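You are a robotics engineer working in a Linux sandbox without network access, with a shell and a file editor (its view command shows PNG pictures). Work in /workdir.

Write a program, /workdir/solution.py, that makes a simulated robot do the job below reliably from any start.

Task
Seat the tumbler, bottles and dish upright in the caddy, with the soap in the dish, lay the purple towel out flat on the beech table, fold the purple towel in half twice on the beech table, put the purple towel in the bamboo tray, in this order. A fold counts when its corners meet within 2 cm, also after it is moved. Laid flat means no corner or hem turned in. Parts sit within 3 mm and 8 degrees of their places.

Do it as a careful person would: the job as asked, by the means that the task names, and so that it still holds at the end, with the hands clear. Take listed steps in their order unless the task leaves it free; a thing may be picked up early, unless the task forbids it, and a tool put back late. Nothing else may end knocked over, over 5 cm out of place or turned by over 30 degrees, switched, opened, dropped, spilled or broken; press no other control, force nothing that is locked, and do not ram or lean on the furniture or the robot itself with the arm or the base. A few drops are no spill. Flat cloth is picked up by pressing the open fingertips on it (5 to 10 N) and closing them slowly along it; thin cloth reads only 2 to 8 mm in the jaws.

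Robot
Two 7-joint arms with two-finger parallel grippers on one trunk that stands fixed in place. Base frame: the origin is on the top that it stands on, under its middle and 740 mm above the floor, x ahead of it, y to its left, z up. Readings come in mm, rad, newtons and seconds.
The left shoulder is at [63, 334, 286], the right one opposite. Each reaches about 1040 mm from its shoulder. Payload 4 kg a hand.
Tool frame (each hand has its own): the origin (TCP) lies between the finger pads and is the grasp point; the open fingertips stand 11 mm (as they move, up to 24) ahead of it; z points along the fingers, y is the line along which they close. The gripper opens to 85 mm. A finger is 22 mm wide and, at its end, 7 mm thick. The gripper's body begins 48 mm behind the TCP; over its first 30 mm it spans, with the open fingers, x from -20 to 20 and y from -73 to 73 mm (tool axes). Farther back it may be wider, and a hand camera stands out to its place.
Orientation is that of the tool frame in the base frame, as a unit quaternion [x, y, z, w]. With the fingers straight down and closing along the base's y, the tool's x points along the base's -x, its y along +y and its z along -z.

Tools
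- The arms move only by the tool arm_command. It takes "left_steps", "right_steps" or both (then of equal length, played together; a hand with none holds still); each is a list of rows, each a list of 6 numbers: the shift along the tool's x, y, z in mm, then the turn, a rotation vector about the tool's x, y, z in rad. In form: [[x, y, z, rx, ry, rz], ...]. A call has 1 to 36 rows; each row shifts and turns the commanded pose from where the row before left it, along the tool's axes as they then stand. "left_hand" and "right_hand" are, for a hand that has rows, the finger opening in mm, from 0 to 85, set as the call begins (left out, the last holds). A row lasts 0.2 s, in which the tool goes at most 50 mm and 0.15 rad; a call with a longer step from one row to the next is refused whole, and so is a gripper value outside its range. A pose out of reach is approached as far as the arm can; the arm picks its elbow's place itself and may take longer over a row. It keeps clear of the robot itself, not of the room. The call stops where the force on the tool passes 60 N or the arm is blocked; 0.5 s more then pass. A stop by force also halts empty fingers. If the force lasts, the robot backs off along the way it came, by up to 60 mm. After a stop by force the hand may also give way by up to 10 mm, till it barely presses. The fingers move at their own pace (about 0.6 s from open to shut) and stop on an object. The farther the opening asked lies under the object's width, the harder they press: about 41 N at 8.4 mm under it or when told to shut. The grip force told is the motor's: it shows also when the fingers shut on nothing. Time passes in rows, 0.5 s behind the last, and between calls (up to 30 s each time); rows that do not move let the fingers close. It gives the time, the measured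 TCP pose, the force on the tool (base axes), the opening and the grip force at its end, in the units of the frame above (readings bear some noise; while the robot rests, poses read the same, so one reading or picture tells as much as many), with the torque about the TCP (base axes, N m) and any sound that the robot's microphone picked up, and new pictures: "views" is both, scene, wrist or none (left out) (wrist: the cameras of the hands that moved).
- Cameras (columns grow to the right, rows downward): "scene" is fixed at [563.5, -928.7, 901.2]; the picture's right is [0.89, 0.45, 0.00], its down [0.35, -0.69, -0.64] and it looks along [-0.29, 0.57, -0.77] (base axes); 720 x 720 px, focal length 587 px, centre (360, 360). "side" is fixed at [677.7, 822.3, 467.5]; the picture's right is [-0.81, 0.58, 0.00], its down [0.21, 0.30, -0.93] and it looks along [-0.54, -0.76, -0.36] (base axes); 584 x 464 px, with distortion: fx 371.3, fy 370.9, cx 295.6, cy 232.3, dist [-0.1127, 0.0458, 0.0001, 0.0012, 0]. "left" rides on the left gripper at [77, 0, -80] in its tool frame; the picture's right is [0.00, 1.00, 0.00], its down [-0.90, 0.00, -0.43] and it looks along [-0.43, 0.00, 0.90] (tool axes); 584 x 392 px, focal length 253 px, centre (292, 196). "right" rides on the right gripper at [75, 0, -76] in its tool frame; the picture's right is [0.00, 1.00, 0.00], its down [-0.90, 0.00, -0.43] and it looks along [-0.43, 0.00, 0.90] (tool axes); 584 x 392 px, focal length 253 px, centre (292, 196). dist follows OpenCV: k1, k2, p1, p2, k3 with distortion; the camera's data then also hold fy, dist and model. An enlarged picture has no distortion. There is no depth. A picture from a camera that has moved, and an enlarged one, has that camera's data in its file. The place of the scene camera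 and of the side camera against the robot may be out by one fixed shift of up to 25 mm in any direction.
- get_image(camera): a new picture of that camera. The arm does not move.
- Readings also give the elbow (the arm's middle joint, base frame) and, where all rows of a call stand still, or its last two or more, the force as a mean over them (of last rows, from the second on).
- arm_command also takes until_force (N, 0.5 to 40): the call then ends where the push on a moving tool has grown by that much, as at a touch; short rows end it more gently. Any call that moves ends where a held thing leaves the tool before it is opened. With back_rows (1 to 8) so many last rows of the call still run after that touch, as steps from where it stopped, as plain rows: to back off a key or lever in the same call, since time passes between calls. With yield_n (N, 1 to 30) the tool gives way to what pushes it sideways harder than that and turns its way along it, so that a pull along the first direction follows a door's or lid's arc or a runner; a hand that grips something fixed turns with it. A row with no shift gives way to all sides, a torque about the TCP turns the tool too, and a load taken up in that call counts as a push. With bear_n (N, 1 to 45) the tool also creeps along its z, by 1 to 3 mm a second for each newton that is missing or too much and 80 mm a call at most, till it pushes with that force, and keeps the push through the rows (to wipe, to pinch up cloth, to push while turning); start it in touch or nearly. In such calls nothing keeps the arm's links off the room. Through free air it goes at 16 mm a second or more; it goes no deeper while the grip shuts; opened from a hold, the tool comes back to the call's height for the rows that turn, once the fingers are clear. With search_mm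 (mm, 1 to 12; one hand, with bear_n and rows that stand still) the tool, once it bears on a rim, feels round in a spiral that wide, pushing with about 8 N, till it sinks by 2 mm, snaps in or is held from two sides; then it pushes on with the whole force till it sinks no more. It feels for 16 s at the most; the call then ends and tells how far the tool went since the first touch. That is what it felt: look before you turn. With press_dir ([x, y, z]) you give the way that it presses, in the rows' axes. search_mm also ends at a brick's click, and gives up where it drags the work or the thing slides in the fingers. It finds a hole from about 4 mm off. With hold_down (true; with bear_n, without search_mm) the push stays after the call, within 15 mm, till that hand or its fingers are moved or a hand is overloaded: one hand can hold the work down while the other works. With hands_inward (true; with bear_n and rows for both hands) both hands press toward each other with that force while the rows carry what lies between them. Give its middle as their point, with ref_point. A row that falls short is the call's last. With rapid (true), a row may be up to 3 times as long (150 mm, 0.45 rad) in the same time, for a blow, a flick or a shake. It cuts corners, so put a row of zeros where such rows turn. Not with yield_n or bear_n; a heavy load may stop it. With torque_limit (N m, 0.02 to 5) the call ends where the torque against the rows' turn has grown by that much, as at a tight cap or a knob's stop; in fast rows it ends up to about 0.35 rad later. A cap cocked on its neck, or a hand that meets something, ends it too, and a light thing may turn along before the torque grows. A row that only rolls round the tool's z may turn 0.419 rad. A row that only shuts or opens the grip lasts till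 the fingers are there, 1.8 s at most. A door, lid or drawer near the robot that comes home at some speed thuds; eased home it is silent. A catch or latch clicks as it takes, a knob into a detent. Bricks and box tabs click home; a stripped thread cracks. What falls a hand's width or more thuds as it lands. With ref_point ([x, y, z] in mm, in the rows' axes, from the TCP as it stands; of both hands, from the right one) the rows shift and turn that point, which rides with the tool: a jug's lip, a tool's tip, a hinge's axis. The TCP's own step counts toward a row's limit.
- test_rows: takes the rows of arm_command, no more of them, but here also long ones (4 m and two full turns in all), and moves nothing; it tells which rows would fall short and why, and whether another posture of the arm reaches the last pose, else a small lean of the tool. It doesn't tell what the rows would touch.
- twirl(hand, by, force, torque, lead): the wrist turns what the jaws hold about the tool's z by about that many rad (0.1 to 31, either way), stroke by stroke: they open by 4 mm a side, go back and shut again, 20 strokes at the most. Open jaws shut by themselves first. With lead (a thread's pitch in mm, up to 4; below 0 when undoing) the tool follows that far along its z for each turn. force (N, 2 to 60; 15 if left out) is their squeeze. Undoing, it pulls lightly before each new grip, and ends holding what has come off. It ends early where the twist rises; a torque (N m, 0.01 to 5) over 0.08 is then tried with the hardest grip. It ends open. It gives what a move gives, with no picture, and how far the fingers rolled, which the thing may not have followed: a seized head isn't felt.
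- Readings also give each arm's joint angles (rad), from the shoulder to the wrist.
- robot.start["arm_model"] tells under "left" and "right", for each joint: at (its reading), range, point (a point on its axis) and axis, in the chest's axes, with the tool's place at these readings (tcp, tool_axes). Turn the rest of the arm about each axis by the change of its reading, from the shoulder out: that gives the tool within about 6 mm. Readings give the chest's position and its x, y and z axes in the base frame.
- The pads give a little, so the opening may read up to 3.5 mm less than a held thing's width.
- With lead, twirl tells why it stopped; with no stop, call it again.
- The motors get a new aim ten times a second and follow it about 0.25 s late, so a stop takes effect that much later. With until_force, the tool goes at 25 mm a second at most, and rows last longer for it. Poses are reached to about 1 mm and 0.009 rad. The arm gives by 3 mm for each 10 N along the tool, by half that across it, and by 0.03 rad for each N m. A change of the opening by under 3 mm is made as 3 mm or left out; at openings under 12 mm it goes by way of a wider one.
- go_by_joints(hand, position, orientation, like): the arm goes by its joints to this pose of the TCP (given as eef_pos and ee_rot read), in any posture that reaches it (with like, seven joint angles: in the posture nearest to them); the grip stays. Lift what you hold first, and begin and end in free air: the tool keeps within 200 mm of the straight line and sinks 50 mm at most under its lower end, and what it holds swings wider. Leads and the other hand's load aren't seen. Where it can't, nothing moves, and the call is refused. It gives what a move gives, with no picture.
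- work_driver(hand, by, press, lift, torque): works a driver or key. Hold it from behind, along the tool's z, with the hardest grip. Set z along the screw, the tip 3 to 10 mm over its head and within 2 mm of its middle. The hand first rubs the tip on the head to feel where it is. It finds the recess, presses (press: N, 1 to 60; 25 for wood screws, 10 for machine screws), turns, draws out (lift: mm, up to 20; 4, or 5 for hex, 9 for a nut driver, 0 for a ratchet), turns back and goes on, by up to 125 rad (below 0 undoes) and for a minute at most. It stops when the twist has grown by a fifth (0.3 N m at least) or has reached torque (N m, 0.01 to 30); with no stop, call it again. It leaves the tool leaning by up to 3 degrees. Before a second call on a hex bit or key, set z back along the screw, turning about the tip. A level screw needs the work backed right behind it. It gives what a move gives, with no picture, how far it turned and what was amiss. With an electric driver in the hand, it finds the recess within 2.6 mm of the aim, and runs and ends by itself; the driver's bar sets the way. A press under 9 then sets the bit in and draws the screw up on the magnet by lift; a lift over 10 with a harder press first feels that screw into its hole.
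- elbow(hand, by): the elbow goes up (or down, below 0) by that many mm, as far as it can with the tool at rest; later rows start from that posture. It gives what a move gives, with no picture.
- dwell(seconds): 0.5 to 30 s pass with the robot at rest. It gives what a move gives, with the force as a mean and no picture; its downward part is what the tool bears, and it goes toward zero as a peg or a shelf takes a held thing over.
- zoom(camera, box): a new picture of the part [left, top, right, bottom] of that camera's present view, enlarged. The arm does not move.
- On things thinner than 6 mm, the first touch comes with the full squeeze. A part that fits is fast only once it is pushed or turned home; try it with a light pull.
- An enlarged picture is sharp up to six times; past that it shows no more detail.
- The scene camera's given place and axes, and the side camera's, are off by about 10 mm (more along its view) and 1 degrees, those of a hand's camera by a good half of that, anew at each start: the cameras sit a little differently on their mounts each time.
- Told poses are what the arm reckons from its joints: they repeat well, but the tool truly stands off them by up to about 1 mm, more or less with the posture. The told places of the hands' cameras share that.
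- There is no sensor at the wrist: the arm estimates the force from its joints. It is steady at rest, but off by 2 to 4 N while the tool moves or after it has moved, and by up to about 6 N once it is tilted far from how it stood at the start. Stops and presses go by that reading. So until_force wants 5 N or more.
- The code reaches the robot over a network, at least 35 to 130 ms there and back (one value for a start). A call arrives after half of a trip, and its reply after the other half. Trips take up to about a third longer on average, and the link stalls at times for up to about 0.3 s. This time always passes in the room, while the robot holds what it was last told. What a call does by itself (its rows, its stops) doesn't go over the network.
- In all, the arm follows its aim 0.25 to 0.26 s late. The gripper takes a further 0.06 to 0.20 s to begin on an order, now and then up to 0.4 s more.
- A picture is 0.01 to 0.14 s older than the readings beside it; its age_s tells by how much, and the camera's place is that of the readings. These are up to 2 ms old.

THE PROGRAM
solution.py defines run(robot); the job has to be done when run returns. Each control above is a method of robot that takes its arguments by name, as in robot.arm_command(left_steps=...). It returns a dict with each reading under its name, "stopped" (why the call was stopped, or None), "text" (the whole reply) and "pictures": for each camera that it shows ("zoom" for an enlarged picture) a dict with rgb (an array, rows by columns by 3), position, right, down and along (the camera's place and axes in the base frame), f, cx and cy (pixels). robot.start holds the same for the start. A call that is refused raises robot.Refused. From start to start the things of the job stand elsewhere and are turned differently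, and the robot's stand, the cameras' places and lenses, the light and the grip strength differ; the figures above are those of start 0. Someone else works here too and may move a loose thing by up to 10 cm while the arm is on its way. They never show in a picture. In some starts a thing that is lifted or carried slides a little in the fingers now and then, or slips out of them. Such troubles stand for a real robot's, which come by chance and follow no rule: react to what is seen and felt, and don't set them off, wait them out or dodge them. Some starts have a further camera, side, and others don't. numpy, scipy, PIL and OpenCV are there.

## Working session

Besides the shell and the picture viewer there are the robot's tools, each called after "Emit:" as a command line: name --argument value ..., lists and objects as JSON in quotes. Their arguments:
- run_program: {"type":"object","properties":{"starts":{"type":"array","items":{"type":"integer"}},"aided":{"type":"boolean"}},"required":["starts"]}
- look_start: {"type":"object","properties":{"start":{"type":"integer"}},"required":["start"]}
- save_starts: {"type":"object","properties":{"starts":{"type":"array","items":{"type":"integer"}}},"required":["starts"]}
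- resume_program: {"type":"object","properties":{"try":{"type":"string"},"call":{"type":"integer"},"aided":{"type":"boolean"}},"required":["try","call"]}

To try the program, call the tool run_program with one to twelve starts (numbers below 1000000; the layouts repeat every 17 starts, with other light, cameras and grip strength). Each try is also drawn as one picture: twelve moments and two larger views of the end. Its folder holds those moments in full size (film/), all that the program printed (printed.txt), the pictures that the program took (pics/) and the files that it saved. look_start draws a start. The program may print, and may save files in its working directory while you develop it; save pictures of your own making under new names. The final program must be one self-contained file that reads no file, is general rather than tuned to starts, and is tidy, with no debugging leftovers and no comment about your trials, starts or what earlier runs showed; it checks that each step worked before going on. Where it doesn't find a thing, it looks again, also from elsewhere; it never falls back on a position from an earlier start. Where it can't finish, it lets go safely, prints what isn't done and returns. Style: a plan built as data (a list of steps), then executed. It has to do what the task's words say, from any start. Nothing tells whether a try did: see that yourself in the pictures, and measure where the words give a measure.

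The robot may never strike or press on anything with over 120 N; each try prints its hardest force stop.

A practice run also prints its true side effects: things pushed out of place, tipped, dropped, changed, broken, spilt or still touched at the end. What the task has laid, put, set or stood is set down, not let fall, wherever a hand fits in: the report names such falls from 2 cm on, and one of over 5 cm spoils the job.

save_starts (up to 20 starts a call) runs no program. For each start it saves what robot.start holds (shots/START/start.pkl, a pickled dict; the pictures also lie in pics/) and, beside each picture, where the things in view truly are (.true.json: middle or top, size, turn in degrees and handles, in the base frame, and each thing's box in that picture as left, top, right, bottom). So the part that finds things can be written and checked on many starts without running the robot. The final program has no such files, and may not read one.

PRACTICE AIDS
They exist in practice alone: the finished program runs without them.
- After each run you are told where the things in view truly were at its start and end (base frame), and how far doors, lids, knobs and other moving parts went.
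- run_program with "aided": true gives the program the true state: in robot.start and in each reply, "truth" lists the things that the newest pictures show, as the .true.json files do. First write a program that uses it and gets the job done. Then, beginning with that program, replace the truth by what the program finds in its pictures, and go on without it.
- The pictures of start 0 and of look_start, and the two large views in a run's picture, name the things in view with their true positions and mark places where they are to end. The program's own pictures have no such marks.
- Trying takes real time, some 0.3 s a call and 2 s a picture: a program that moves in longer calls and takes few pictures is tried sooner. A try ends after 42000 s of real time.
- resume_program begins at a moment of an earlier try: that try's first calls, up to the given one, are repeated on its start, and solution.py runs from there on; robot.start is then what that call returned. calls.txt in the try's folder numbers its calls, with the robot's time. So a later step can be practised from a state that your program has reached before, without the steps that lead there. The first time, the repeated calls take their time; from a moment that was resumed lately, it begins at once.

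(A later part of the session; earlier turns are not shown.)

```bash
cd /workdir; sed -n 1,380p dev/p3_towel.py
```

```text
# ---------------------------------------------------------------- seeing the towel

TOWEL_LONG, TOWEL_SHORT, CLOTH = 497., 300., 4.

# A convex corner of an outline: where it is, its angle, its index on the outline and the directions of its sides.
Corner = namedtuple('Corner', 'point angle index sides')


class Edge(namedtuple('Edge', 'start end whole')):
    """A straight stretch of an outline, with the cloth on its left; `whole` if it is a full side of the towel."""

    @property
    def size(self):
        return length(self.end - self.start)

    @property
    def outward(self):
        return -across(unit(self.end - self.start))


def cloth_mask(view):
    """The patch of purplish pixels that holds the most surely purple ones."""
    red, green, blue = view.logs()
    sure = ndimage.binary_opening((red + blue - 2 * green > 0.3) & (blue > red - 0.05), iterations=2)
    likely = ndimage.binary_opening((red + blue - 2 * green > 0.22) & (blue > green - 0.02) & (red > green + 0.03))
    labels, _ = ndimage.label(sure | likely)
    areas = np.bincount(labels[sure], minlength=1)
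    if areas.max() < 600:
        raise Trouble('the towel is not in view')
    return ndimage.binary_fill_holes(labels == areas.argmax())


def tip_ray(view, distance):
    """The line of sight to the middle of the lowest finger's length of a hanging cloth."""
    rays = view.ray(np.argwhere(cloth_mask(view))[:, ::-1])
    lowest = rays[np.argmin(rays[:, 2] / length(rays[:, :2]))]
    return unit(rays[length(rays - lowest) < 42 / distance].mean(axis=0))


def meeting_point(origins, rays):
    """The point nearest to some lines of sight, and its greatest distance from one of them."""
    aside = np.eye(3) - np.einsum('ni,nj->nij', rays, rays)
    point = np.linalg.solve(aside.sum(axis=0), np.einsum('nij,nj->i', aside, origins))
    return point, length(np.einsum('nij,nj->ni', aside, point - origins)).max()


class Outline:
    """The outline of the purple cloth in a view, taken as lying at the given height."""

    SPACING = 2.

    def __init__(self, view, height=CLOTH):
        self.view, self.height = view, height
        contours, _ = cv2.findContours(cloth_mask(view).astype(np.uint8), cv2.RETR_EXTERNAL, cv2.CHAIN_APPROX_NONE)
        pixels = max(contours, key=len)[::-1, 0].astype(float)
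        pixels = self._sharpened(ndimage.gaussian_filter1d(pixels, 1., axis=0, mode='wrap'))
        points = view.on_plane(pixels, height)[:, :2]
        if cross(points, np.roll(points, -1, axis=0)).sum() < 0:
            points = points[::-1]
        points = np.vstack([points, points[:1]])
        arc = np.r_[0, np.cumsum(length(np.diff(points, axis=0)))]
        self.points = np.array([np.interp(np.arange(0, arc[-1], self.SPACING), arc, c) for c in points.T]).T
        self.seen = view.clear(view.pixel(lifted(self.points, height)))
        moments = cv2.moments(self.points.astype(np.float32))
        self.area = moments['m00']
        self.middle = np.array([moments['m10'], moments['m01']]) / self.area

    def _sharpened(self, pixels):
        """Moves each outline pixel to where the colour changes most."""
        rgb = cv2.GaussianBlur(self.view.rgb.astype(np.float32), (0, 0), 0.8)
        tint = (rgb[..., 2] - rgb[..., 1]) / (rgb.sum(axis=2) + 30)
        normal = across(unit(np.roll(pixels, -2, axis=0) - np.roll(pixels, 2, axis=0)))
        offsets = np.arange(-3, 3.1, 0.5)
        change = np.abs(np.gradient(sample(tint, pixels[:, None] + offsets[:, None] * normal[:, None]), axis=1)) ** 2
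        shift = change @ offsets / (change.sum(axis=1) + 1e-9)
        return pixels + ndimage.gaussian_filter1d(shift, 1., mode='wrap')[:, None] * normal

    def along(self, index, start, stop):
        """Indices of the outline from `start` to `stop` mm past an index (before it, where negative)."""
        steps = np.arange(abs(start), abs(stop) + 1, self.SPACING) * np.sign(stop) / self.SPACING
        return (index + steps.astype(int)) % len(self.points)

    def inward(self, index, span=50):
        """The direction that halves the outline's angle at an index."""
        ends = self.points[[self.along(index, span, span)[0], self.along(index, span, -span)[0]]]
        back, ahead = unit(ends - self.points[index])[::-1]
        return direction(bearing(ahead) + (bearing(back) - bearing(ahead)) % 360 / 2)

    def depth(self, point):
        """How far inside the outline a point lies."""
        return cv2.pointPolygonTest(self.points.astype(np.float32), tuple(map(float, point)), True)

    def corners(self, least, most):
        """Sharp convex corners with straight edges."""
        before, after = (np.roll(self.points, k, axis=0) - self.points for k in (12, -12))
        bend = np.degrees(np.arctan2(cross(after, before), np.sum(after * before, axis=1))) % 360
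        found = []
        for index in np.flatnonzero((bend == ndimage.minimum_filter1d(bend, 25, mode='wrap')) & (bend < 135)):
            sides = [self.along(index, 8, reach) for reach in (50, -50)]
            if not all(self.seen[side].all() for side in sides):
                continue
            lines = [fit_line(self.points[side]) for side in sides]
            (p, u, rough_u), (q, v, rough_v) = lines
            angle = np.degrees(np.arccos(np.clip(u @ v, -1, 1)))
            if not least < angle < most or max(rough_u, rough_v) > 2.:
                continue
            point = p + u * cross(q - p, v) / cross(u, v)
            if length(point - self.points[index]) < 9:
                found.append(Corner(point, angle, index, (u, v)))
        return found

    def straight_run(self, index, way, tolerance=10.):
        """Where the outline stops running straight from an index, forward or back (way 1 or -1)."""
        indices = self.along(index, 8, way * 540)
        for count in range(20, len(indices), 2):
            points = self.points[indices[:count]]
            chord = unit(points[-1] - points[0])
            if np.abs(cross(chord, points - points[0])).max() > tolerance or not self.seen[indices[count]]:
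                break
        return self.points[indices[count - 6]]

    def edges(self):
        """The straight stretches that begin at a square corner and are long enough to hold the towel by."""
        corners, found = self.corners(75, 105), []
        for corner, way in product(corners, (1, -1)):
            end = self.straight_run(corner.index, way)
            mates = [c.point for c in corners if length(c.point - end) < 30]
            end = mates[0] if mates else end
            size = length(end - corner.point)
            whole = bool(mates) and min(abs(size - TOWEL_LONG), abs(size - TOWEL_SHORT)) < 15
            if size > 190:
                found.append(Edge(*(corner.point, end)[::way], whole))
        return found

    def rectangle(self):
        """The least rectangle round the outline: middle, direction of its side nearest to x, and its two sizes."""
        middle, sizes, angle = cv2.minAreaRect(self.points.astype(np.float32))
        quarters = round(angle / 90)
        return np.array(middle), direction(angle - 90 * quarters), np.array(sizes[::-1] if quarters % 2 else sizes)

    def quadrangle(self):
        """Where the lines along the four sides meet: the rear right corner, then on round to the left."""
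        middle, way, sizes = self.rectangle()
        local, lines = (self.points - middle) @ np.column_stack([way, across(way)]), []
        for axis, sign in ((0, -1), (1, -1), (0, 1), (1, 1)):
            side = (sign * local[:, axis] > 0) & (np.abs(local[:, 1 - axis]) < sizes[1 - axis] / 2 - 30)
            lines.append(fit_line(self.points[side])[:2])
        return np.array([p + u * cross(q - p, v) / cross(u, v) for (p, u), (q, v) in zip(lines, lines[1:] + lines[:1])])

    def is_oblong(self, sizes, slack):
        """Whether the outline is a rectangle of these sizes, the first along x, with all its corners out."""
        if not self.seen.all() or np.abs(self.rectangle()[2] - sizes).max() > 40:
            return False
        corners = self.quadrangle()
        sides = np.roll(corners, -1, axis=0) - corners
        strays = np.abs([cross(unit(side), self.points - corner) for side, corner in zip(sides, corners)]).min(axis=0)
        NOTE('oblong', length(sides), np.diff(length(corners[:2] - corners[2:])), strays.max(), np.array([-self.depth(c) for c in corners]))
        return max(np.abs(length(sides) - np.tile(sizes, 2)).max(), strays.max(), *(-self.depth(c) - 2 for c in corners),
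                   np.ptp(length(corners[:2] - corners[2:])) / 2.5) < slack


def track(points, shift, outlines):
    """Points of a cloth's rim have slid by about `shift`: returns a function that tells where any point has gone."""
    middle = points.mean(axis=0)
    shown = [outline.view.clear(outline.view.pixel(lifted(points + shift, outline.height)), 12) for outline in outlines]

    def moved(change, what):
        return middle + shift + change[:2] + (what - middle) @ turn((0, 0, change[2]))[:2, :2].T

    def misses(change):
        depths = [outline.depth(point) for outline, use in zip(outlines, shown) for point in moved(change, points[use])]
        return np.r_[depths, change / (10, 10, 2)]

    def slopes(change):
        return np.column_stack([misses(change + step) - misses(change - step) for step in np.eye(3)]) / 2

    change = np.zeros(3)
    for scale in (15, 3):
        change = least_squares(misses, change, slopes, loss='cauchy', f_scale=scale).x
    NOTE('track', change, np.sum(shown, axis=1), np.mean(np.abs(misses(change)) < 3))
    return partial(moved, change)


def corner_spread(view, corner, sides, height):
    """How far apart the corners of a folded cloth's layers lie, as far as they show in a close view from above.
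    The top layer's edges are the innermost sharp steps in the shading; the other layers show as tips of the outline."""
    scale, slants = np.arange(-20, 80, 0.5), np.arange(-0.3, 0.31, 0.02)
    grid = np.stack(np.meshgrid(scale, scale, indexing='ij'), axis=-1)
    pixels = view.pixel(lifted(corner + grid @ sides, height))
    cloth, shade = sample(cloth_mask(view).astype(float), pixels) > 0.5, sample(view.logs(0.6).mean(axis=0), pixels)
    shade[~ndimage.binary_erosion(cloth, iterations=2, border_value=1)] = np.median(shade[cloth]) - 0.6
    rows, edges = np.flatnonzero(np.abs(scale - 35) < 18), []
    for image in (shade.T, shade):
        steps = ndimage.gaussian_filter(image, 1.4, order=(0, 1)) - ndimage.gaussian_filter(image, (1.4, 4), order=(0, 1))
        lines = np.arange(len(scale))[:, None, None] + slants[:, None] * (rows - rows.mean())
        strength = np.abs(sample(steps, np.stack(np.broadcast_arrays(lines, rows), axis=-1)).mean(axis=-1))
        first = max(np.flatnonzero(strength.max(axis=1) > 0.011).max() - 10, 0)
        line, slant = np.unravel_index(strength[first:].argmax(), strength[first:].shape)
        edges.append((scale[first + line] - 35 * slants[slant], slants[slant]))
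    (a, slant_a), (b, slant_b) = edges
    tips = [grid[cloth][np.argmin(grid[cloth] @ direction(angle))] for angle in range(20, 71, 10)]
    points = np.vstack([np.linalg.solve([[1, -slant_a], [-slant_b, 1]], [a, b]), *tips])
    NOTE('spread', points[0], np.unique(points[1:], axis=0).tolist())
    return length(points[:, None] - points).max()


def fit_line(points):
    """A point of the best line, its direction from the first point to the last, and the points' scatter about it."""
    middle = points.mean(axis=0)
    way = np.linalg.svd(points - middle, full_matrices=False)[2][0]
    way = way * np.sign(way @ (points[-1] - points[0]))
    return middle, way, cross(way, points - middle).std()


# ---------------------------------------------------------------- handling the towel

FINGERTIP = 23.     # ahead of the TCP
PINCH_OPENING, PINCH_FORCE, HEM_INSET = 60, 9, 42.
STACK_OPENING = 80
DRAWN = 30.     # how far a pinch at an edge draws the cloth in
HALVED, QUARTERED = (247., 300.), (249., 153.)
CORNERS_APART = 18.5
TRAY_INSIDE, TRAY_FLOOR = np.array([288., 188.]), 6.
UPRIGHT = np.zeros(2)
FLAT_REAR = 64.
HANG_X, HANG_Y, HANG_HEIGHT, TIP_HEIGHT = 440., -50., 775., 240.

# A fold carries the edge between the `near` corners (the right hand's, then the left's) over onto the `far` ones. The
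# hands pinch at `grips` and let go at `aims`, each given as (inward from its corner, along the edge toward the left hand).
# `fullness` shapes their arc. The outer layer of the second fold has the longer way round and falls short; the first
# fold is laid a little askew, which shares that out between the upper and the lower half of the stack.
Fold = namedtuple('Fold', 'layers near far opening grips aims fullness')
FIRST_FOLD = Fold(1, (1, 2), (0, 3), 60, ((22, 16), (22, -16)), ((65, 7), (54, -21)), (0.96, 0.85, 0.9, 0.8, 0.8, 1))
SECOND_FOLD = Fold(2, (2, 3), (1, 0), STACK_OPENING, ((28, 28), (28, -16)), ((77, 34), (77, -11)), (0.96, 0.92, 0.9, 0.93, 0.97, 1))


def fingertip(pose):
    return pose.position + FINGERTIP * pose.axes[:, 2]


def level(hand, position, roll, tilt=90., swing=0.):
    """A pose that points toward the other arm's side, with the camera below (roll 0) or above (roll 180)."""
    return Pose(np.array(position, float), 180 + swing + SIDE[hand] * (90 - roll), tilt * direction(swing - 90 * SIDE[hand]))


def from_the_front(hang, x, y):
    """Legs that hang a cloth down before the table and draw it over the front edge till the hands are at (x, y)."""
    up = [(TABLE_FRONT - 30, y, hang + 45)] + 4 * [(TABLE_FRONT + 55, y, hang + 45)] + [(TABLE_FRONT + 55, y, hang - 50)]
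    out = [(TABLE_FRONT + 40 - hang + slope * share * hang, y, share * hang) for share, slope in ((0.7, 0.85), (0.47, 0.7), (0.24, 0.6))]
    return up, out + [(x + 50, y, CLOTH + 36), (x - 3, y, CLOTH + 24), (x, y, CLOTH + 8)]


def with_a_sweep(hang, start, end):
    """Legs that hang a cloth over `start`, brush its hem along the table, and draw it down till the hands are at `end`."""
    start, end = np.array(start, float), np.array(end, float)
    way = unit(end - start)
    return ([(*(start + 60 * way), hang + 50), (*start, hang + 35)],
            [(*(start + 100 * way), hang - 35), (*(end - 30 * way), CLOTH + 36), (*(end + 3 * way), CLOTH + 24), (*end, CLOTH + 8)])


class TowelWork:
    """Works the towel in the free lane of the table between the caddy (at y = low) and the tray (at y = high)."""

    def __init__(self, arms):
        self.arms, self.tray = arms, None
        self.low = self.high = self.middle = self.flat_y = self.fold_y = 0.
        self.spot, self.view = None, None       # where the towel is expected, and its picture if it has lain still since
        self.hangs = self.lays = 0              # how often it has been hung up, and laid out since then
        self.slack = 0.                         # added to what the checks allow, as the tries go by

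    # ---- looking

    def mark_out(self, caddy):
        """Finds the tray and the lane, and has the hands keep off the caddy from now on."""
        self.low = caddy.place(CUBE * caddy.kind.size / 2)[:, 1].max()
        self.arms.move({RIGHT: self.arms.reachable(RIGHT, (400, self.low - 100, 330), 180)})
        self.arms.obstacles = np.vstack([TRUNK_SHAPE] + [balls(*caddy.place([(-110, 0, z), (110, 0, z)]), 42) for z in (14, 64)])
        self.find_tray()
        self.spot = (330, self.flat_y)

    def find_tray(self):
        """Looks for the tray where it was last seen, then from further places."""
        arms, views = self.arms, []
        first = self.tray.position[:2] if self.tray else np.array([390., 250.])
        for shifts in (((0, 70), (0, -40)), ((-60, 230), (40, -170))):
            for shift in shifts:
                arms.move({LEFT: arms.reachable(LEFT, (*(first + shift), 340), 270)}, openings={LEFT: WIDE_OPEN}, rest=1)
                views.append(arms.view(LEFT))
            tray, share = find_rims(TRAY, views)
            NOTE('tray', tray.position, bearing(tray.axes[:, 0]), share)
            if share > 0.5:
                break
        else:
            raise Trouble('the tray was not found')
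        self.tray = Thing(TRAY, tray.position * (1, 1, 0), turn((0, 0, wrap(2 * bearing(tray.axes[:, 0])) / 2)))
        self.high = self.tray.points[:, 1].min() - 3
        self.middle = (self.low + self.high) / 2
        self.flat_y = float(np.clip(-60., self.low + 180, self.high - 165))
        self.fold_y = float(np.clip(-50., self.low + 230, self.high - 192))

    def has_lane(self):
        return self.tray is not None and self.high - self.low > TOWEL_SHORT + 40

    def park(self, hand):
        return self.arms.reachable(hand, (400, self.middle + 340 * SIDE[hand], 330), 180)

    def park_both(self):
        self.arms.move({hand: self.park(hand) for hand in HANDS})
        for hand in HANDS:
            self.arms.straighten(hand)

    def is_parked(self):
        return all(length(self.arms.position(hand) - self.park(hand).position) < 30 for hand in HANDS)

    def onlooker(self, spot):
        return LEFT if spot[1] > self.high - 100 else RIGHT

    def survey(self):
        """The view that shows most of the towel, taken with the hands empty."""
        arms, spot, outlines = self.arms, self.spot, []
        spares = [(430, self.high), (430, self.low), (200, self.middle), (330, self.middle)]
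        for yaw, height in ((270, 370), (180, 420), (270, 440), (180, 440), (270, 440)):
            hand = self.onlooker(spot)
            arms.move({hand: arms.reachable(hand, (*(spot - 20 * direction(yaw)), height), yaw), OTHER[hand]: self.park(OTHER[hand])},
                      openings={hand: WIDE_OPEN})
            try:
                outlines.append(Outline(arms.view(hand)))
            except Trouble:
                spares.append(spares.pop(0))
                spot = spares[-1]
                continue
            if outlines[-1].seen.all() or len(outlines) == 3:
                break
            spot = np.clip(outlines[-1].middle, (220, self.low), (480, self.high + 100))
        if not outlines:
            raise Trouble('the towel was not found')
        return max(outlines, key=lambda outline: (outline.seen.all(), outline.area)).view

    def outline(self, height=CLOTH):
        self.view = self.view or self.survey()
        return Outline(self.view, height)

    def expect(self, x, y):
        """Notes that the towel is about to be moved to there."""
        self.spot, self.view = (x, y), None

    def is_free(self, point, margin):
        return self.low + margin < point[1] < self.high - margin and 60 + margin < point[0] < TABLE_FRONT - margin

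    def within_tray(self, points, margin):
        return np.all(np.abs((points - self.tray.position[:2]) @ self.tray.axes[:2, :2]) < TRAY_INSIDE / 2 - margin)

    # ---- holding

    def holds(self, hand):
        return 0.9 < self.arms.opening(hand) < 45

    def carry(self, paths, step=35., **options):
        self.arms.move(paths, step=step, **options)
        if not all(self.holds(hand) for hand in paths):
            raise Trouble('the cloth slipped out')

    def pinch(self, paths, opening=PINCH_OPENING, force=PINCH_FORCE):
        """Brings the open fingertips down along the paths, presses them on the cloth and shuts them."""
        arms = self.arms
        for extra in (0, 4, 7):
            arms.move(paths, openings={hand: opening + extra for hand in paths})
            arms.grip({hand: opening + extra for hand in paths}, rows=2, bear_n=force + extra)
            arms.grip({hand: 0 for hand in paths}, bear_n=force + extra)
            paths = {hand: [arms.shifted(hand, 20 * UP), path[-1]] for hand, path in paths.items()
                     if not (arms.opening(hand) > 3.2 and self.holds(hand))}
            if not paths:
                return
        raise Trouble('the jaws caught no cloth')

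    def release(self, hands, opening=WIDE_OPEN, follow=(0., 0.)):
        """Lets go, moving by `follow` as the fingers open and keeping the lower finger off the table, and rises."""
        arms = self.arms
        arms.move({hand: arms.shifted(hand, (*follow, opening / 2 * abs(arms.axes(hand)[2, 1]))) for hand in hands},
```

```bash
cd /workdir; sed -n 380,740p dev/p3_towel.py
```

```text
        arms.move({hand: arms.shifted(hand, (*follow, opening / 2 * abs(arms.axes(hand)[2, 1]))) for hand in hands},
                  step=10, rest=2, openings={hand: opening for hand in hands})
        self.rise(hands)

    def rise(self, hands):
        self.arms.move({hand: [self.arms.shifted(hand, 70 * UP), self.arms.in_the_open(hand, 260)] for hand in hands})

    def withdraw(self, hands):
        """Opens and parks some hands one by one; a hand that is hemmed in waits for the other."""
        arms = self.arms
        for hand in 2 * sorted(hands, key=lambda h: -arms.position(h)[2]):
            with suppress(Trouble):
                arms.move({hand: offset(arms.pose(hand), max(0, 200 - arms.position(hand)[2]) * UP)}, openings={hand: WIDE_OPEN})
                arms.move({hand: self.park(hand)})

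    def put_down(self):
        """Lowers whatever cloth the hands hold onto the lane, lets go and takes the hands away."""
        arms, self.view = self.arms, None
        holding = [hand for hand in HANDS if self.holds(hand)]
        if holding and max(arms.position(hand)[2] for hand in holding) > 90:
            self.withdraw(set(HANDS) - set(holding))
            aside = min(130, length(arms.position(LEFT) - arms.position(RIGHT)) / 2) * (len(holding) - 1)
            self.expect(370, self.middle)
            with suppress(Trouble):
                arms.move({hand: [arms.reachable(hand, (370, self.middle + aside * SIDE[hand], z), 180 + 90 * SIDE[hand] * (aside > 0))
                                  for z in (420, 70)] for hand in holding}, step=35)
        if holding:
            arms.grip({hand: 60 for hand in holding})
        self.withdraw(HANDS)

    # ---- from a heap to a towel folded along its diagonal

    def hang_from(self, outline):
        """One hand pinches the towel at one end, another at each try, and holds it up. Returns that hand."""
        arms = self.arms
        spots = {index: outline.points[index] + 40 * outline.inward(index) for index in range(0, len(outline.points), 3)}
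        free = [index for index, spot in spots.items() if self.is_free(spot, 40) or self.within_tray(spot, 48)]
        if not free:
            raise Trouble('no part of the towel lies free')
        index = max(free, key=lambda i: outline.points[i] @ direction(137 * (self.hangs - 1)))
        hand = LEFT if length(spots[index] - SHOULDER[LEFT][:2]) < 690 else RIGHT
        yaw = easier_yaw(hand, spots[index], bearing(outline.inward(index)))
        floor = TRAY_FLOOR * self.within_tray(spots[index], 0)
        self.park_both()
        self.pinch({hand: [arms.reachable(hand, (*spots[index], z + floor), yaw, direction(yaw), ahead=FINGERTIP)
                           for z in (180, 60, 12)]})
        self.carry({hand: [arms.at_height(hand, 330), level(hand, (HANG_X, HANG_Y, HANG_HEIGHT), 180)]}, rest=4)
        return hand

    def take_tip(self, hand):
        """Takes the lowest tip of the towel that hangs from the other hand, and returns the distance between the grips."""
        arms, holder, side = self.arms, OTHER[hand], SIDE[hand]

        def sight(shift):
            arms.move({hand: level(hand, (HANG_X + shift, HANG_Y + 190 * side, TIP_HEIGHT + 55), 0)},
                      openings={hand: WIDE_OPEN}, rest=1)
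            view = arms.view(hand)
            return view.origin, tip_ray(view, 270)

        for swing in (0, 0, 35, 35, -35, -35):
            if swing:
                self.carry({holder: level(holder, arms.position(holder), 180, swing=swing)}, rest=8)
            origin, ray = sight(0)
            rise = TIP_HEIGHT - origin[2] - ray[2] * (HANG_Y - origin[1]) / ray[1]
            lift = np.clip(arms.position(holder)[2] + (max(rise, -130) if rise < 25 else rise + 30), 470, HANG_HEIGHT + 40)
            self.carry({holder: level(holder, (HANG_X, HANG_Y, lift), 180, swing=swing)}, rest=2)
            if rise < -130 and lift > 470:
                continue
            tip, miss = meeting_point(*map(np.array, zip(sight(-80), sight(80))))
            if miss > 12 or length(tip - (HANG_X, HANG_Y, TIP_HEIGHT)) > 150 or tip[2] < 200:
                continue
            arms.move({hand: [level(hand, tip + (0, back * side, 0), 0) for back in (110, 50, -5)]}, step=30)
            arms.grip({hand: 0})
            if self.holds(hand):
                return length(arms.position(hand) - arms.position(holder))
        raise Trouble('the hanging tip was not caught')

    def hand_over(self, hand, distance):
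        """Both hands hold the towel: this one takes it up, and the other lets go."""
        arms, other, aside = self.arms, OTHER[hand], max(60., 0.25 * distance)
        self.carry({hand: [level(hand, (HANG_X, HANG_Y + aside * SIDE[hand], 520), 90),
                           level(hand, (HANG_X, HANG_Y, HANG_HEIGHT), 180)],
                    other: [level(other, (HANG_X, HANG_Y + aside * SIDE[other], 520), 90),
                            level(other, (HANG_X, HANG_Y + 1.6 * aside * SIDE[other], HANG_HEIGHT - 0.65 * distance), 0, 70)]})
        arms.grip({other: WIDE_OPEN})
        arms.move({other: arms.pose(other)._replace(position=arms.position(other) - 50 * arms.axes(other)[:, 2])}, rest=3)

    def lay_diagonal(self, distance):
        """The hands hold opposite corners: the towel is drawn out and laid down doubled, which bares a short edge."""
        arms, angle = self.arms, 72
        line, ahead = direction(angle), direction(angle - 90)
        yaws = {LEFT: angle + 180, RIGHT: angle + 40}
        end = np.array([400, max(self.low + 80, -260)])
        self.carry({hand: arms.reachable(hand, (400, -20 + 0.36 * distance * SIDE[hand], 480), yaws[hand],
                                         lean=np.array([0., -35. * SIDE[hand]])) for hand in HANDS})

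        def places(*stations):
            return {RIGHT: [arms.reachable(RIGHT, (*(end - back * ahead), z), yaws[RIGHT]) for back, z in stations],
                    LEFT: [arms.reachable(LEFT, (*(end - back * ahead + (distance - 8) * line), max(z, 70)), yaws[LEFT])
                           for back, z in stations]}
        self.carry(places((200, 420), (280, 350)), rest=3)
        self.carry(places((280, 290), (240, 235), (110, 110), (0, 42)))
        self.release([LEFT])

    def lay_by_ear(self):
        """The right hand holds a corner of the doubled towel: the left takes the next one, and they lay the towel out."""
        arms, held = self.arms, self.arms.position(RIGHT)[:2]
        arms.move({LEFT: arms.reachable(LEFT, (*(held + (-90, 270)), 260), 270)}, openings={LEFT: WIDE_OPEN})
        ears = [corner for corner in Outline(arms.view(LEFT)).corners(70, 110)
                if 140 < length(corner.point - held) < TOWEL_SHORT + 10 and self.is_free(corner.point, 40)]
        if not ears:
            raise Trouble('no corner lies next to the held one')
        ear = min(ears, key=lambda corner: corner.point[0])
        along, inward = sorted(ear.sides, key=lambda side: side @ (ear.point - held))
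        point = ear.point + 16 * along + HEM_INSET * inward
        hang = TOWEL_LONG - 50
        plan = self.plan_hold([point, point + 250 * along], 82, from_the_front(hang, FLAT_REAR + 45, self.flat_y), holding=RIGHT)
        for leg, hand in product((plan or [])[1:], HANDS):     # the pinch lies farther down the towel than the other grip
            leg[hand] = [offset(pose, -20 * SIDE[hand] * min(pose.position[2] / hang, 1) * UP) for pose in leg[hand]]
        self.drape(plan, (-10, 0), holding=RIGHT)

    def open_up(self, outline):
        """A hanging towel ends in a corner, and one that hangs from a corner ends in the opposite one."""
        self.hangs, self.lays = self.hangs + 1, 0
        hand = OTHER[self.hang_from(outline)]
        distance = self.take_tip(hand)
        for _ in range(5):
            self.hand_over(hand, distance)
            hand = OTHER[hand]
            distance = self.take_tip(hand)
            if distance > 495 and hand == LEFT:
                self.lay_diagonal(distance)
                return self.lay_by_ear()
        raise Trouble('no two opposite corners were caught')

    # ---- two hands side by side

    def abreast(self, stations, span, flips, tip=(0., 0.), pinching=False):
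        """Paths for the fingertips of both hands; a station is the place midway and the bearing from right to left."""
        paths = {hand: [] for hand in HANDS}
        for point, height, angle in stations:
            line = direction(angle)
            for spread in range(0, 31, 5):
                poses = {hand: self.arms.reachable(hand, (*(point + SIDE[hand] * span / 2 * line), height),
                                                   angle + flips[hand], line if pinching else None,
                                                   tip - SIDE[hand] * spread * line, FINGERTIP) for hand in HANDS}
                if arms_gap(poses) > 15:
                    break
            else:
                raise Trouble('the hands would touch')
            for hand, pose in poses.items():
                paths[hand].append(pose._replace(position=pose.position + 11 * np.sin(np.radians(length(pose.lean))) * UP))
        return paths

    def plan_abreast(self, span, *legs, holding=None):
        """Paths for legs of stations, each with its lean, with the hands turned as suits them best; None if none do."""
        plans = []
        for flips in ({LEFT: a, RIGHT: b + 20 * (holding == RIGHT)} for a, b in product((0, 180), repeat=2)):
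            try:
                paths = [self.abreast(stations, span - 3 * (n > 0), flips, tip, n == 0) for n, (stations, tip) in enumerate(legs)]
            except Trouble:
                continue
            if holding and abs(wrap(paths[0][holding][0].yaw - self.arms.pose(holding).yaw)) > 90:
                continue
            poses = {hand: [pose for path in paths for pose in path[hand]] for hand in HANDS}
            twist = np.abs(np.unwrap([[last_joint(hand, p) for p in poses[hand]] for hand in HANDS], period=360)).max()
            if twist < 160:
                plans.append((twist / 10 + sum(length(path[hand][-1].lean) for path in paths for hand in HANDS), paths))
        return min(plans, key=lambda plan: plan[0], default=(0, None))[1]

    def plan_hold(self, points, final, legs, thickness=CLOTH, holding=None, lift=100, tip=UPRIGHT):
        """Plans to pinch the towel across the line through two points and to carry it along legs of places;
        `final` is then the bearing from the right hand to the left."""
        first = final + wrap(2 * (bearing(points[1] - points[0]) - final)) / 2
        middle = np.mean(points, axis=0)
        legs = [([(np.array(place[:2]), place[2], final) for place in places], UPRIGHT) for places in legs]
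        legs[0][0][:0] = [(middle, lift, first)] if lift else []
        down = [(middle, z, first) for z in (200, 50, thickness - 1)]
        return self.plan_abreast(length(points[1] - points[0]), (down, tip), *legs, holding=holding)

    def take(self, plan, opening=PINCH_OPENING, force=PINCH_FORCE, holding=None):
        """Carries out the first two legs of a plan: the pinch and the lift."""
        if plan is None:
            raise Trouble('the hands cannot take this hold')
        if not holding:
            self.park_both()
        self.pinch({hand: path for hand, path in plan[0].items() if hand != holding}, opening, force)
        self.carry(plan[1], rest=3)

    def drape(self, plan, follow, holding=None):
        self.take(plan, holding=holding)
        self.carry(plan[2], step=30)
        self.release(HANDS, PINCH_OPENING + 10, follow)

    # ---- laying flat

    def hem_points(self, outline, edge):
        """The places nearest to an edge's ends where both fingers land on cloth that lies on the table."""
        along, inward, points = unit(edge.end - edge.start), -edge.outward, []
        for end, way in ((edge.start, along), (edge.end, -along)):
            for distance in range(16, 130, 4):
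                rim = outline.points[np.argmin(length(outline.points - end - distance * way)
                                               + 3 * np.abs((outline.points - end) @ way - distance))]
                point = rim + HEM_INSET * inward
                fingers = [point + k * PINCH_OPENING / 2 * inward for k in (-1, 1)]
                if outline.depth(fingers[1]) > 12 and all(self.is_free(f, 0) for f in fingers):
                    points.append(point)
                    break
        return points if len(points) == 2 and length(points[1] - points[0]) > 165 else None

    def plan_lay(self, outline, edge):
        """Plans to hang the towel from a short edge and lay it out along x, with that hem hanging over the table's front."""
        points = self.hem_points(outline, edge)
        if points is None:
            return None
        along = unit(edge.end - edge.start)
        y = self.flat_y + np.sign(along[1]) * ((np.mean(points, axis=0) - (edge.start + edge.end) / 2) @ along)
        hang = TOWEL_LONG - HEM_INSET - PINCH_OPENING / 2
        return self.plan_hold(points, 90, with_a_sweep(hang, (115, max(y, -80)), (TABLE_FRONT + 20, y)))

    def draw_back(self, edge):
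        """Presses two fingertips on the towel near its rear edge and slides it into its place."""
        arms, along = self.arms, unit(edge.start - edge.end)
        down, back = {}, {}
        for hand in HANDS:
            start = (edge.start + edge.end) / 2 - 35 * across(along) + 100 * SIDE[hand] * along
            end = np.array([FLAT_REAR + 35, self.flat_y + 100 * SIDE[hand]])
            last = arms.reachable(hand, (*end, CLOTH + 4), 180, lean=np.array([-15., 0.]), ahead=FINGERTIP)
            down[hand] = [last._replace(position=last.position + (*(start - end), rise)) for rise in (150, 40, 2)]
            back[hand] = np.r_[end - start, 0]
        self.park_both()
        arms.move(down, openings={hand: 0 for hand in HANDS})
        arms.grip({hand: 0 for hand in HANDS}, rows=2, bear_n=8)
        arms.move({hand: arms.pose(hand)._replace(position=arms.position(hand) + back[hand]) for hand in HANDS},
                  step=10, bear_n=8)
        self.rise(HANDS)

    def spread(self):
        """Brings the towel a stage nearer to lying flat, by the means that suits how it lies."""
        outline = self.outline()
        edges = [edge for edge in outline.edges() if edge.size < TOWEL_SHORT + 25 and outline.area > 90000]
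        NOTE('edges', *[(e.start.round().tolist(), e.end.round().tolist(), e.whole) for e in edges])
        self.expect(330, self.flat_y)
        self.slack += 0.2
        for edge in edges:
            if (edge.whole and edge.outward[0] < -0.9 and edge.start[0] + edge.end[0] > 2 * (FLAT_REAR + 20)
                    and outline.points[:, 0].max() > TABLE_FRONT + 5):
                return self.draw_back(edge)
        for edge in sorted(edges, key=lambda e: -2 * e.whole - e.size / 1000 - 1.2 * e.outward[0]):
            plan = self.lays < 2 and self.plan_lay(outline, edge)
            if plan:
                self.lays += 1
                return self.drape(plan, (30, 0))
        return self.open_up(outline)

    def is_flat(self):
        outline = self.outline()
        return (outline.is_oblong((TOWEL_LONG, TOWEL_SHORT - 3), 7 + self.slack)
                and outline.points[:, 0].max() < TABLE_FRONT + 12)

    # ---- folding

    def fold_over(self, fold, pull=(0., 0.)):
        """Pinches an edge, draws the towel along by `pull`, and lays the edge where the opposite one is then seen."""
        arms, height = self.arms, fold.layers * CLOTH
        outline = self.outline(height)
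        near, far = outline.quadrangle()[[fold.near, fold.far], :]
        way, line = unit(np.mean(far - near, axis=0)), unit(far[1] - far[0])
        points, goals, drawn = near + np.dot(fold.grips, (way, line)), far + np.dot(fold.aims, (-way, line)), pull - DRAWN * way
        start, end = points.mean(axis=0) + pull, goals.mean(axis=0) + drawn
        crease, radius = (start + end) / 2, length(end - start) / 2
        arc = [(*(crease - share * radius * np.cos(angle) * way), share * radius * np.sin(angle) + rise)
               for angle, share, rise in zip(np.radians([30, 60, 90, 120, 150, 180]), fold.fullness,
                                             np.linspace(2 * height, 11 * fold.layers + 12, 6))]
        plan = self.plan_hold(points, bearing(line), (arc[:3], arc[3:]), height, lift=0, tip=2.5 * fold.layers * way)
        self.expect(*(crease + radius * way * 0.65))
        self.take(plan, fold.opening, PINCH_FORCE + fold.layers - 1)
        rim = outline.points[(outline.points - far[1]) @ way > -45]
        moved = track(rim[::3], drawn, [Outline(arms.view(hand), height) for hand in HANDS])
        shifts = {hand: np.r_[goal - fingertip(plan[2][hand][-1])[:2], 0] for hand, goal in zip((RIGHT, LEFT), moved(goals))}
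        NOTE('far', *moved(far), 'shifts', *shifts.values())
        self.carry({hand: [offset(pose, shifts[hand]) for pose in plan[2][hand]] for hand in HANDS}, step=20)
        self.brush_open(way, {LEFT: 11 * fold.layers + 1, RIGHT: 15 * fold.layers - 3})

    def brush_open(self, way, tops):
        """Lets go of the hem that the pinch has turned up, and turns it down like a page with the shut fingers."""
        arms = self.arms
        arms.grip({hand: PINCH_OPENING for hand in HANDS}, rows=2)
        poses = arms.poses()

        def stroke(*stations):
            return {hand: [arms.reachable(hand, (*(fingertip(pose)[:2] + ahead * way), tops[hand] + rise), pose.yaw,
                                          lean=pose.lean, ahead=FINGERTIP)
                           for ahead, rise in stations] for hand, pose in poses.items()}
        arms.move(stroke((0, 47), (-33, 47)), step=25)
        LOOK(arms)
        arms.grip({hand: 0 for hand in HANDS})
        arms.move(stroke((-33, 1), (-5, 1), (25, 8), (50, 11), (85, 7)), step=10)
        LOOK(arms)
        self.rise(HANDS)

    def fold_lengthwise(self):
        """Folds the front half back, after drawing the towel so far forward that the fold comes to lie near the table's edge."""
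        rear = self.outline().quadrangle()[[0, 3]].mean(axis=0)
        self.fold_over(FIRST_FOLD, (TABLE_FRONT - HALVED[0] - DRAWN - 30, self.fold_y) - rear)

    def corners_meet(self, index, height):
        """Looks straight down on a corner of the folded towel, numbered as in its quadrangle."""
        arms, corners = self.arms, self.outline(height).quadrangle()
        corner, sides = corners[index], unit(corners[[(index + 1) % 4, index - 1]] - corners[index])
        hand, lean = self.onlooker(corners.mean(axis=0)), np.array([0., 12.])
        place = np.r_[corner, 330] - tool_axes(270, lean) @ arms.lenses[hand].origin
        arms.move({hand: arms.reachable(hand, place, 270, lean=lean), OTHER[hand]: self.park(OTHER[hand])},
                  openings={hand: WIDE_OPEN}, rest=1)
        view = arms.view(hand, lifted(corner + (30 + 50 * CUBE[:, :2]) @ sides, height))
        spread = corner_spread(view, corner, sides, height)
        NOTE('corner', index, corner, spread)
        return spread < CORNERS_APART + self.slack

    def is_halved(self):
        outline = self.outline(2 * CLOTH)
        return (outline.is_oblong(HALVED, 16 + self.slack) and outline.points[:, 1].max() < self.high - 28
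                and all(self.corners_meet(index, 2 * CLOTH) for index in (0, 3)))

    def fold_across(self):
        self.fold_over(SECOND_FOLD)

    def is_quartered(self):
        return self.outline(3 * CLOTH).is_oblong(QUARTERED, 15 + self.slack) and self.corners_meet(0, 4 * CLOTH)

    # ---- into the tray

    def put_in(self):
        """Pinches the folded towel along its last fold, and draws it down into the tray with its hems trailing."""
        arms, (middle, along, sizes) = self.arms, self.outline(4 * CLOTH).rectangle()
        self.park_both()
        self.find_tray()
        centre, axis, aside = self.tray.position[:2], self.tray.axes[:2, 0], self.tray.axes[:2, 1]
        points = middle + (sizes[1] / 2 - 55) * across(along) + np.outer((-85, 85), along)
        legs = [[(*(centre + y * aside), z) for y, z in leg] for leg in ([(-62, 105)], [(-56, 78), (-36, 56), (-8, 36), (7, 23)])]
        plans = (self.plan_hold(points, bearing(sign * axis), legs, 4 * CLOTH + 2) for sign in (1, -1))
        plan = next(filter(None, plans), None)
        self.take(plan, STACK_OPENING, PINCH_FORCE + 3)
        self.expect(*centre)
        self.carry(plan[2], step=10)
        for opening, shift, drop in ((0, 0, 0), (40, 11, 2), (60, 10, 4), (STACK_OPENING, 9, 7)):   # draws out what was pinched up
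            arms.move({hand: offset(arms.pose(hand), (*(shift * aside), -drop)) for hand in HANDS}, step=6, rest=2,
                      openings={hand: opening for hand in HANDS}, bear_n=PINCH_FORCE + 4)
        self.rise(HANDS)

    def is_in_tray(self):
        outline = self.outline(TRAY_FLOOR + 3 * CLOTH)
        NOTE('in tray', *outline.rectangle(), outline.area)
        return (self.within_tray(outline.points, -4) and np.abs(outline.rectangle()[2] - QUARTERED).max() < 25 + self.slack
                and self.corners_meet(0, TRAY_FLOOR + 4 * CLOTH))
```

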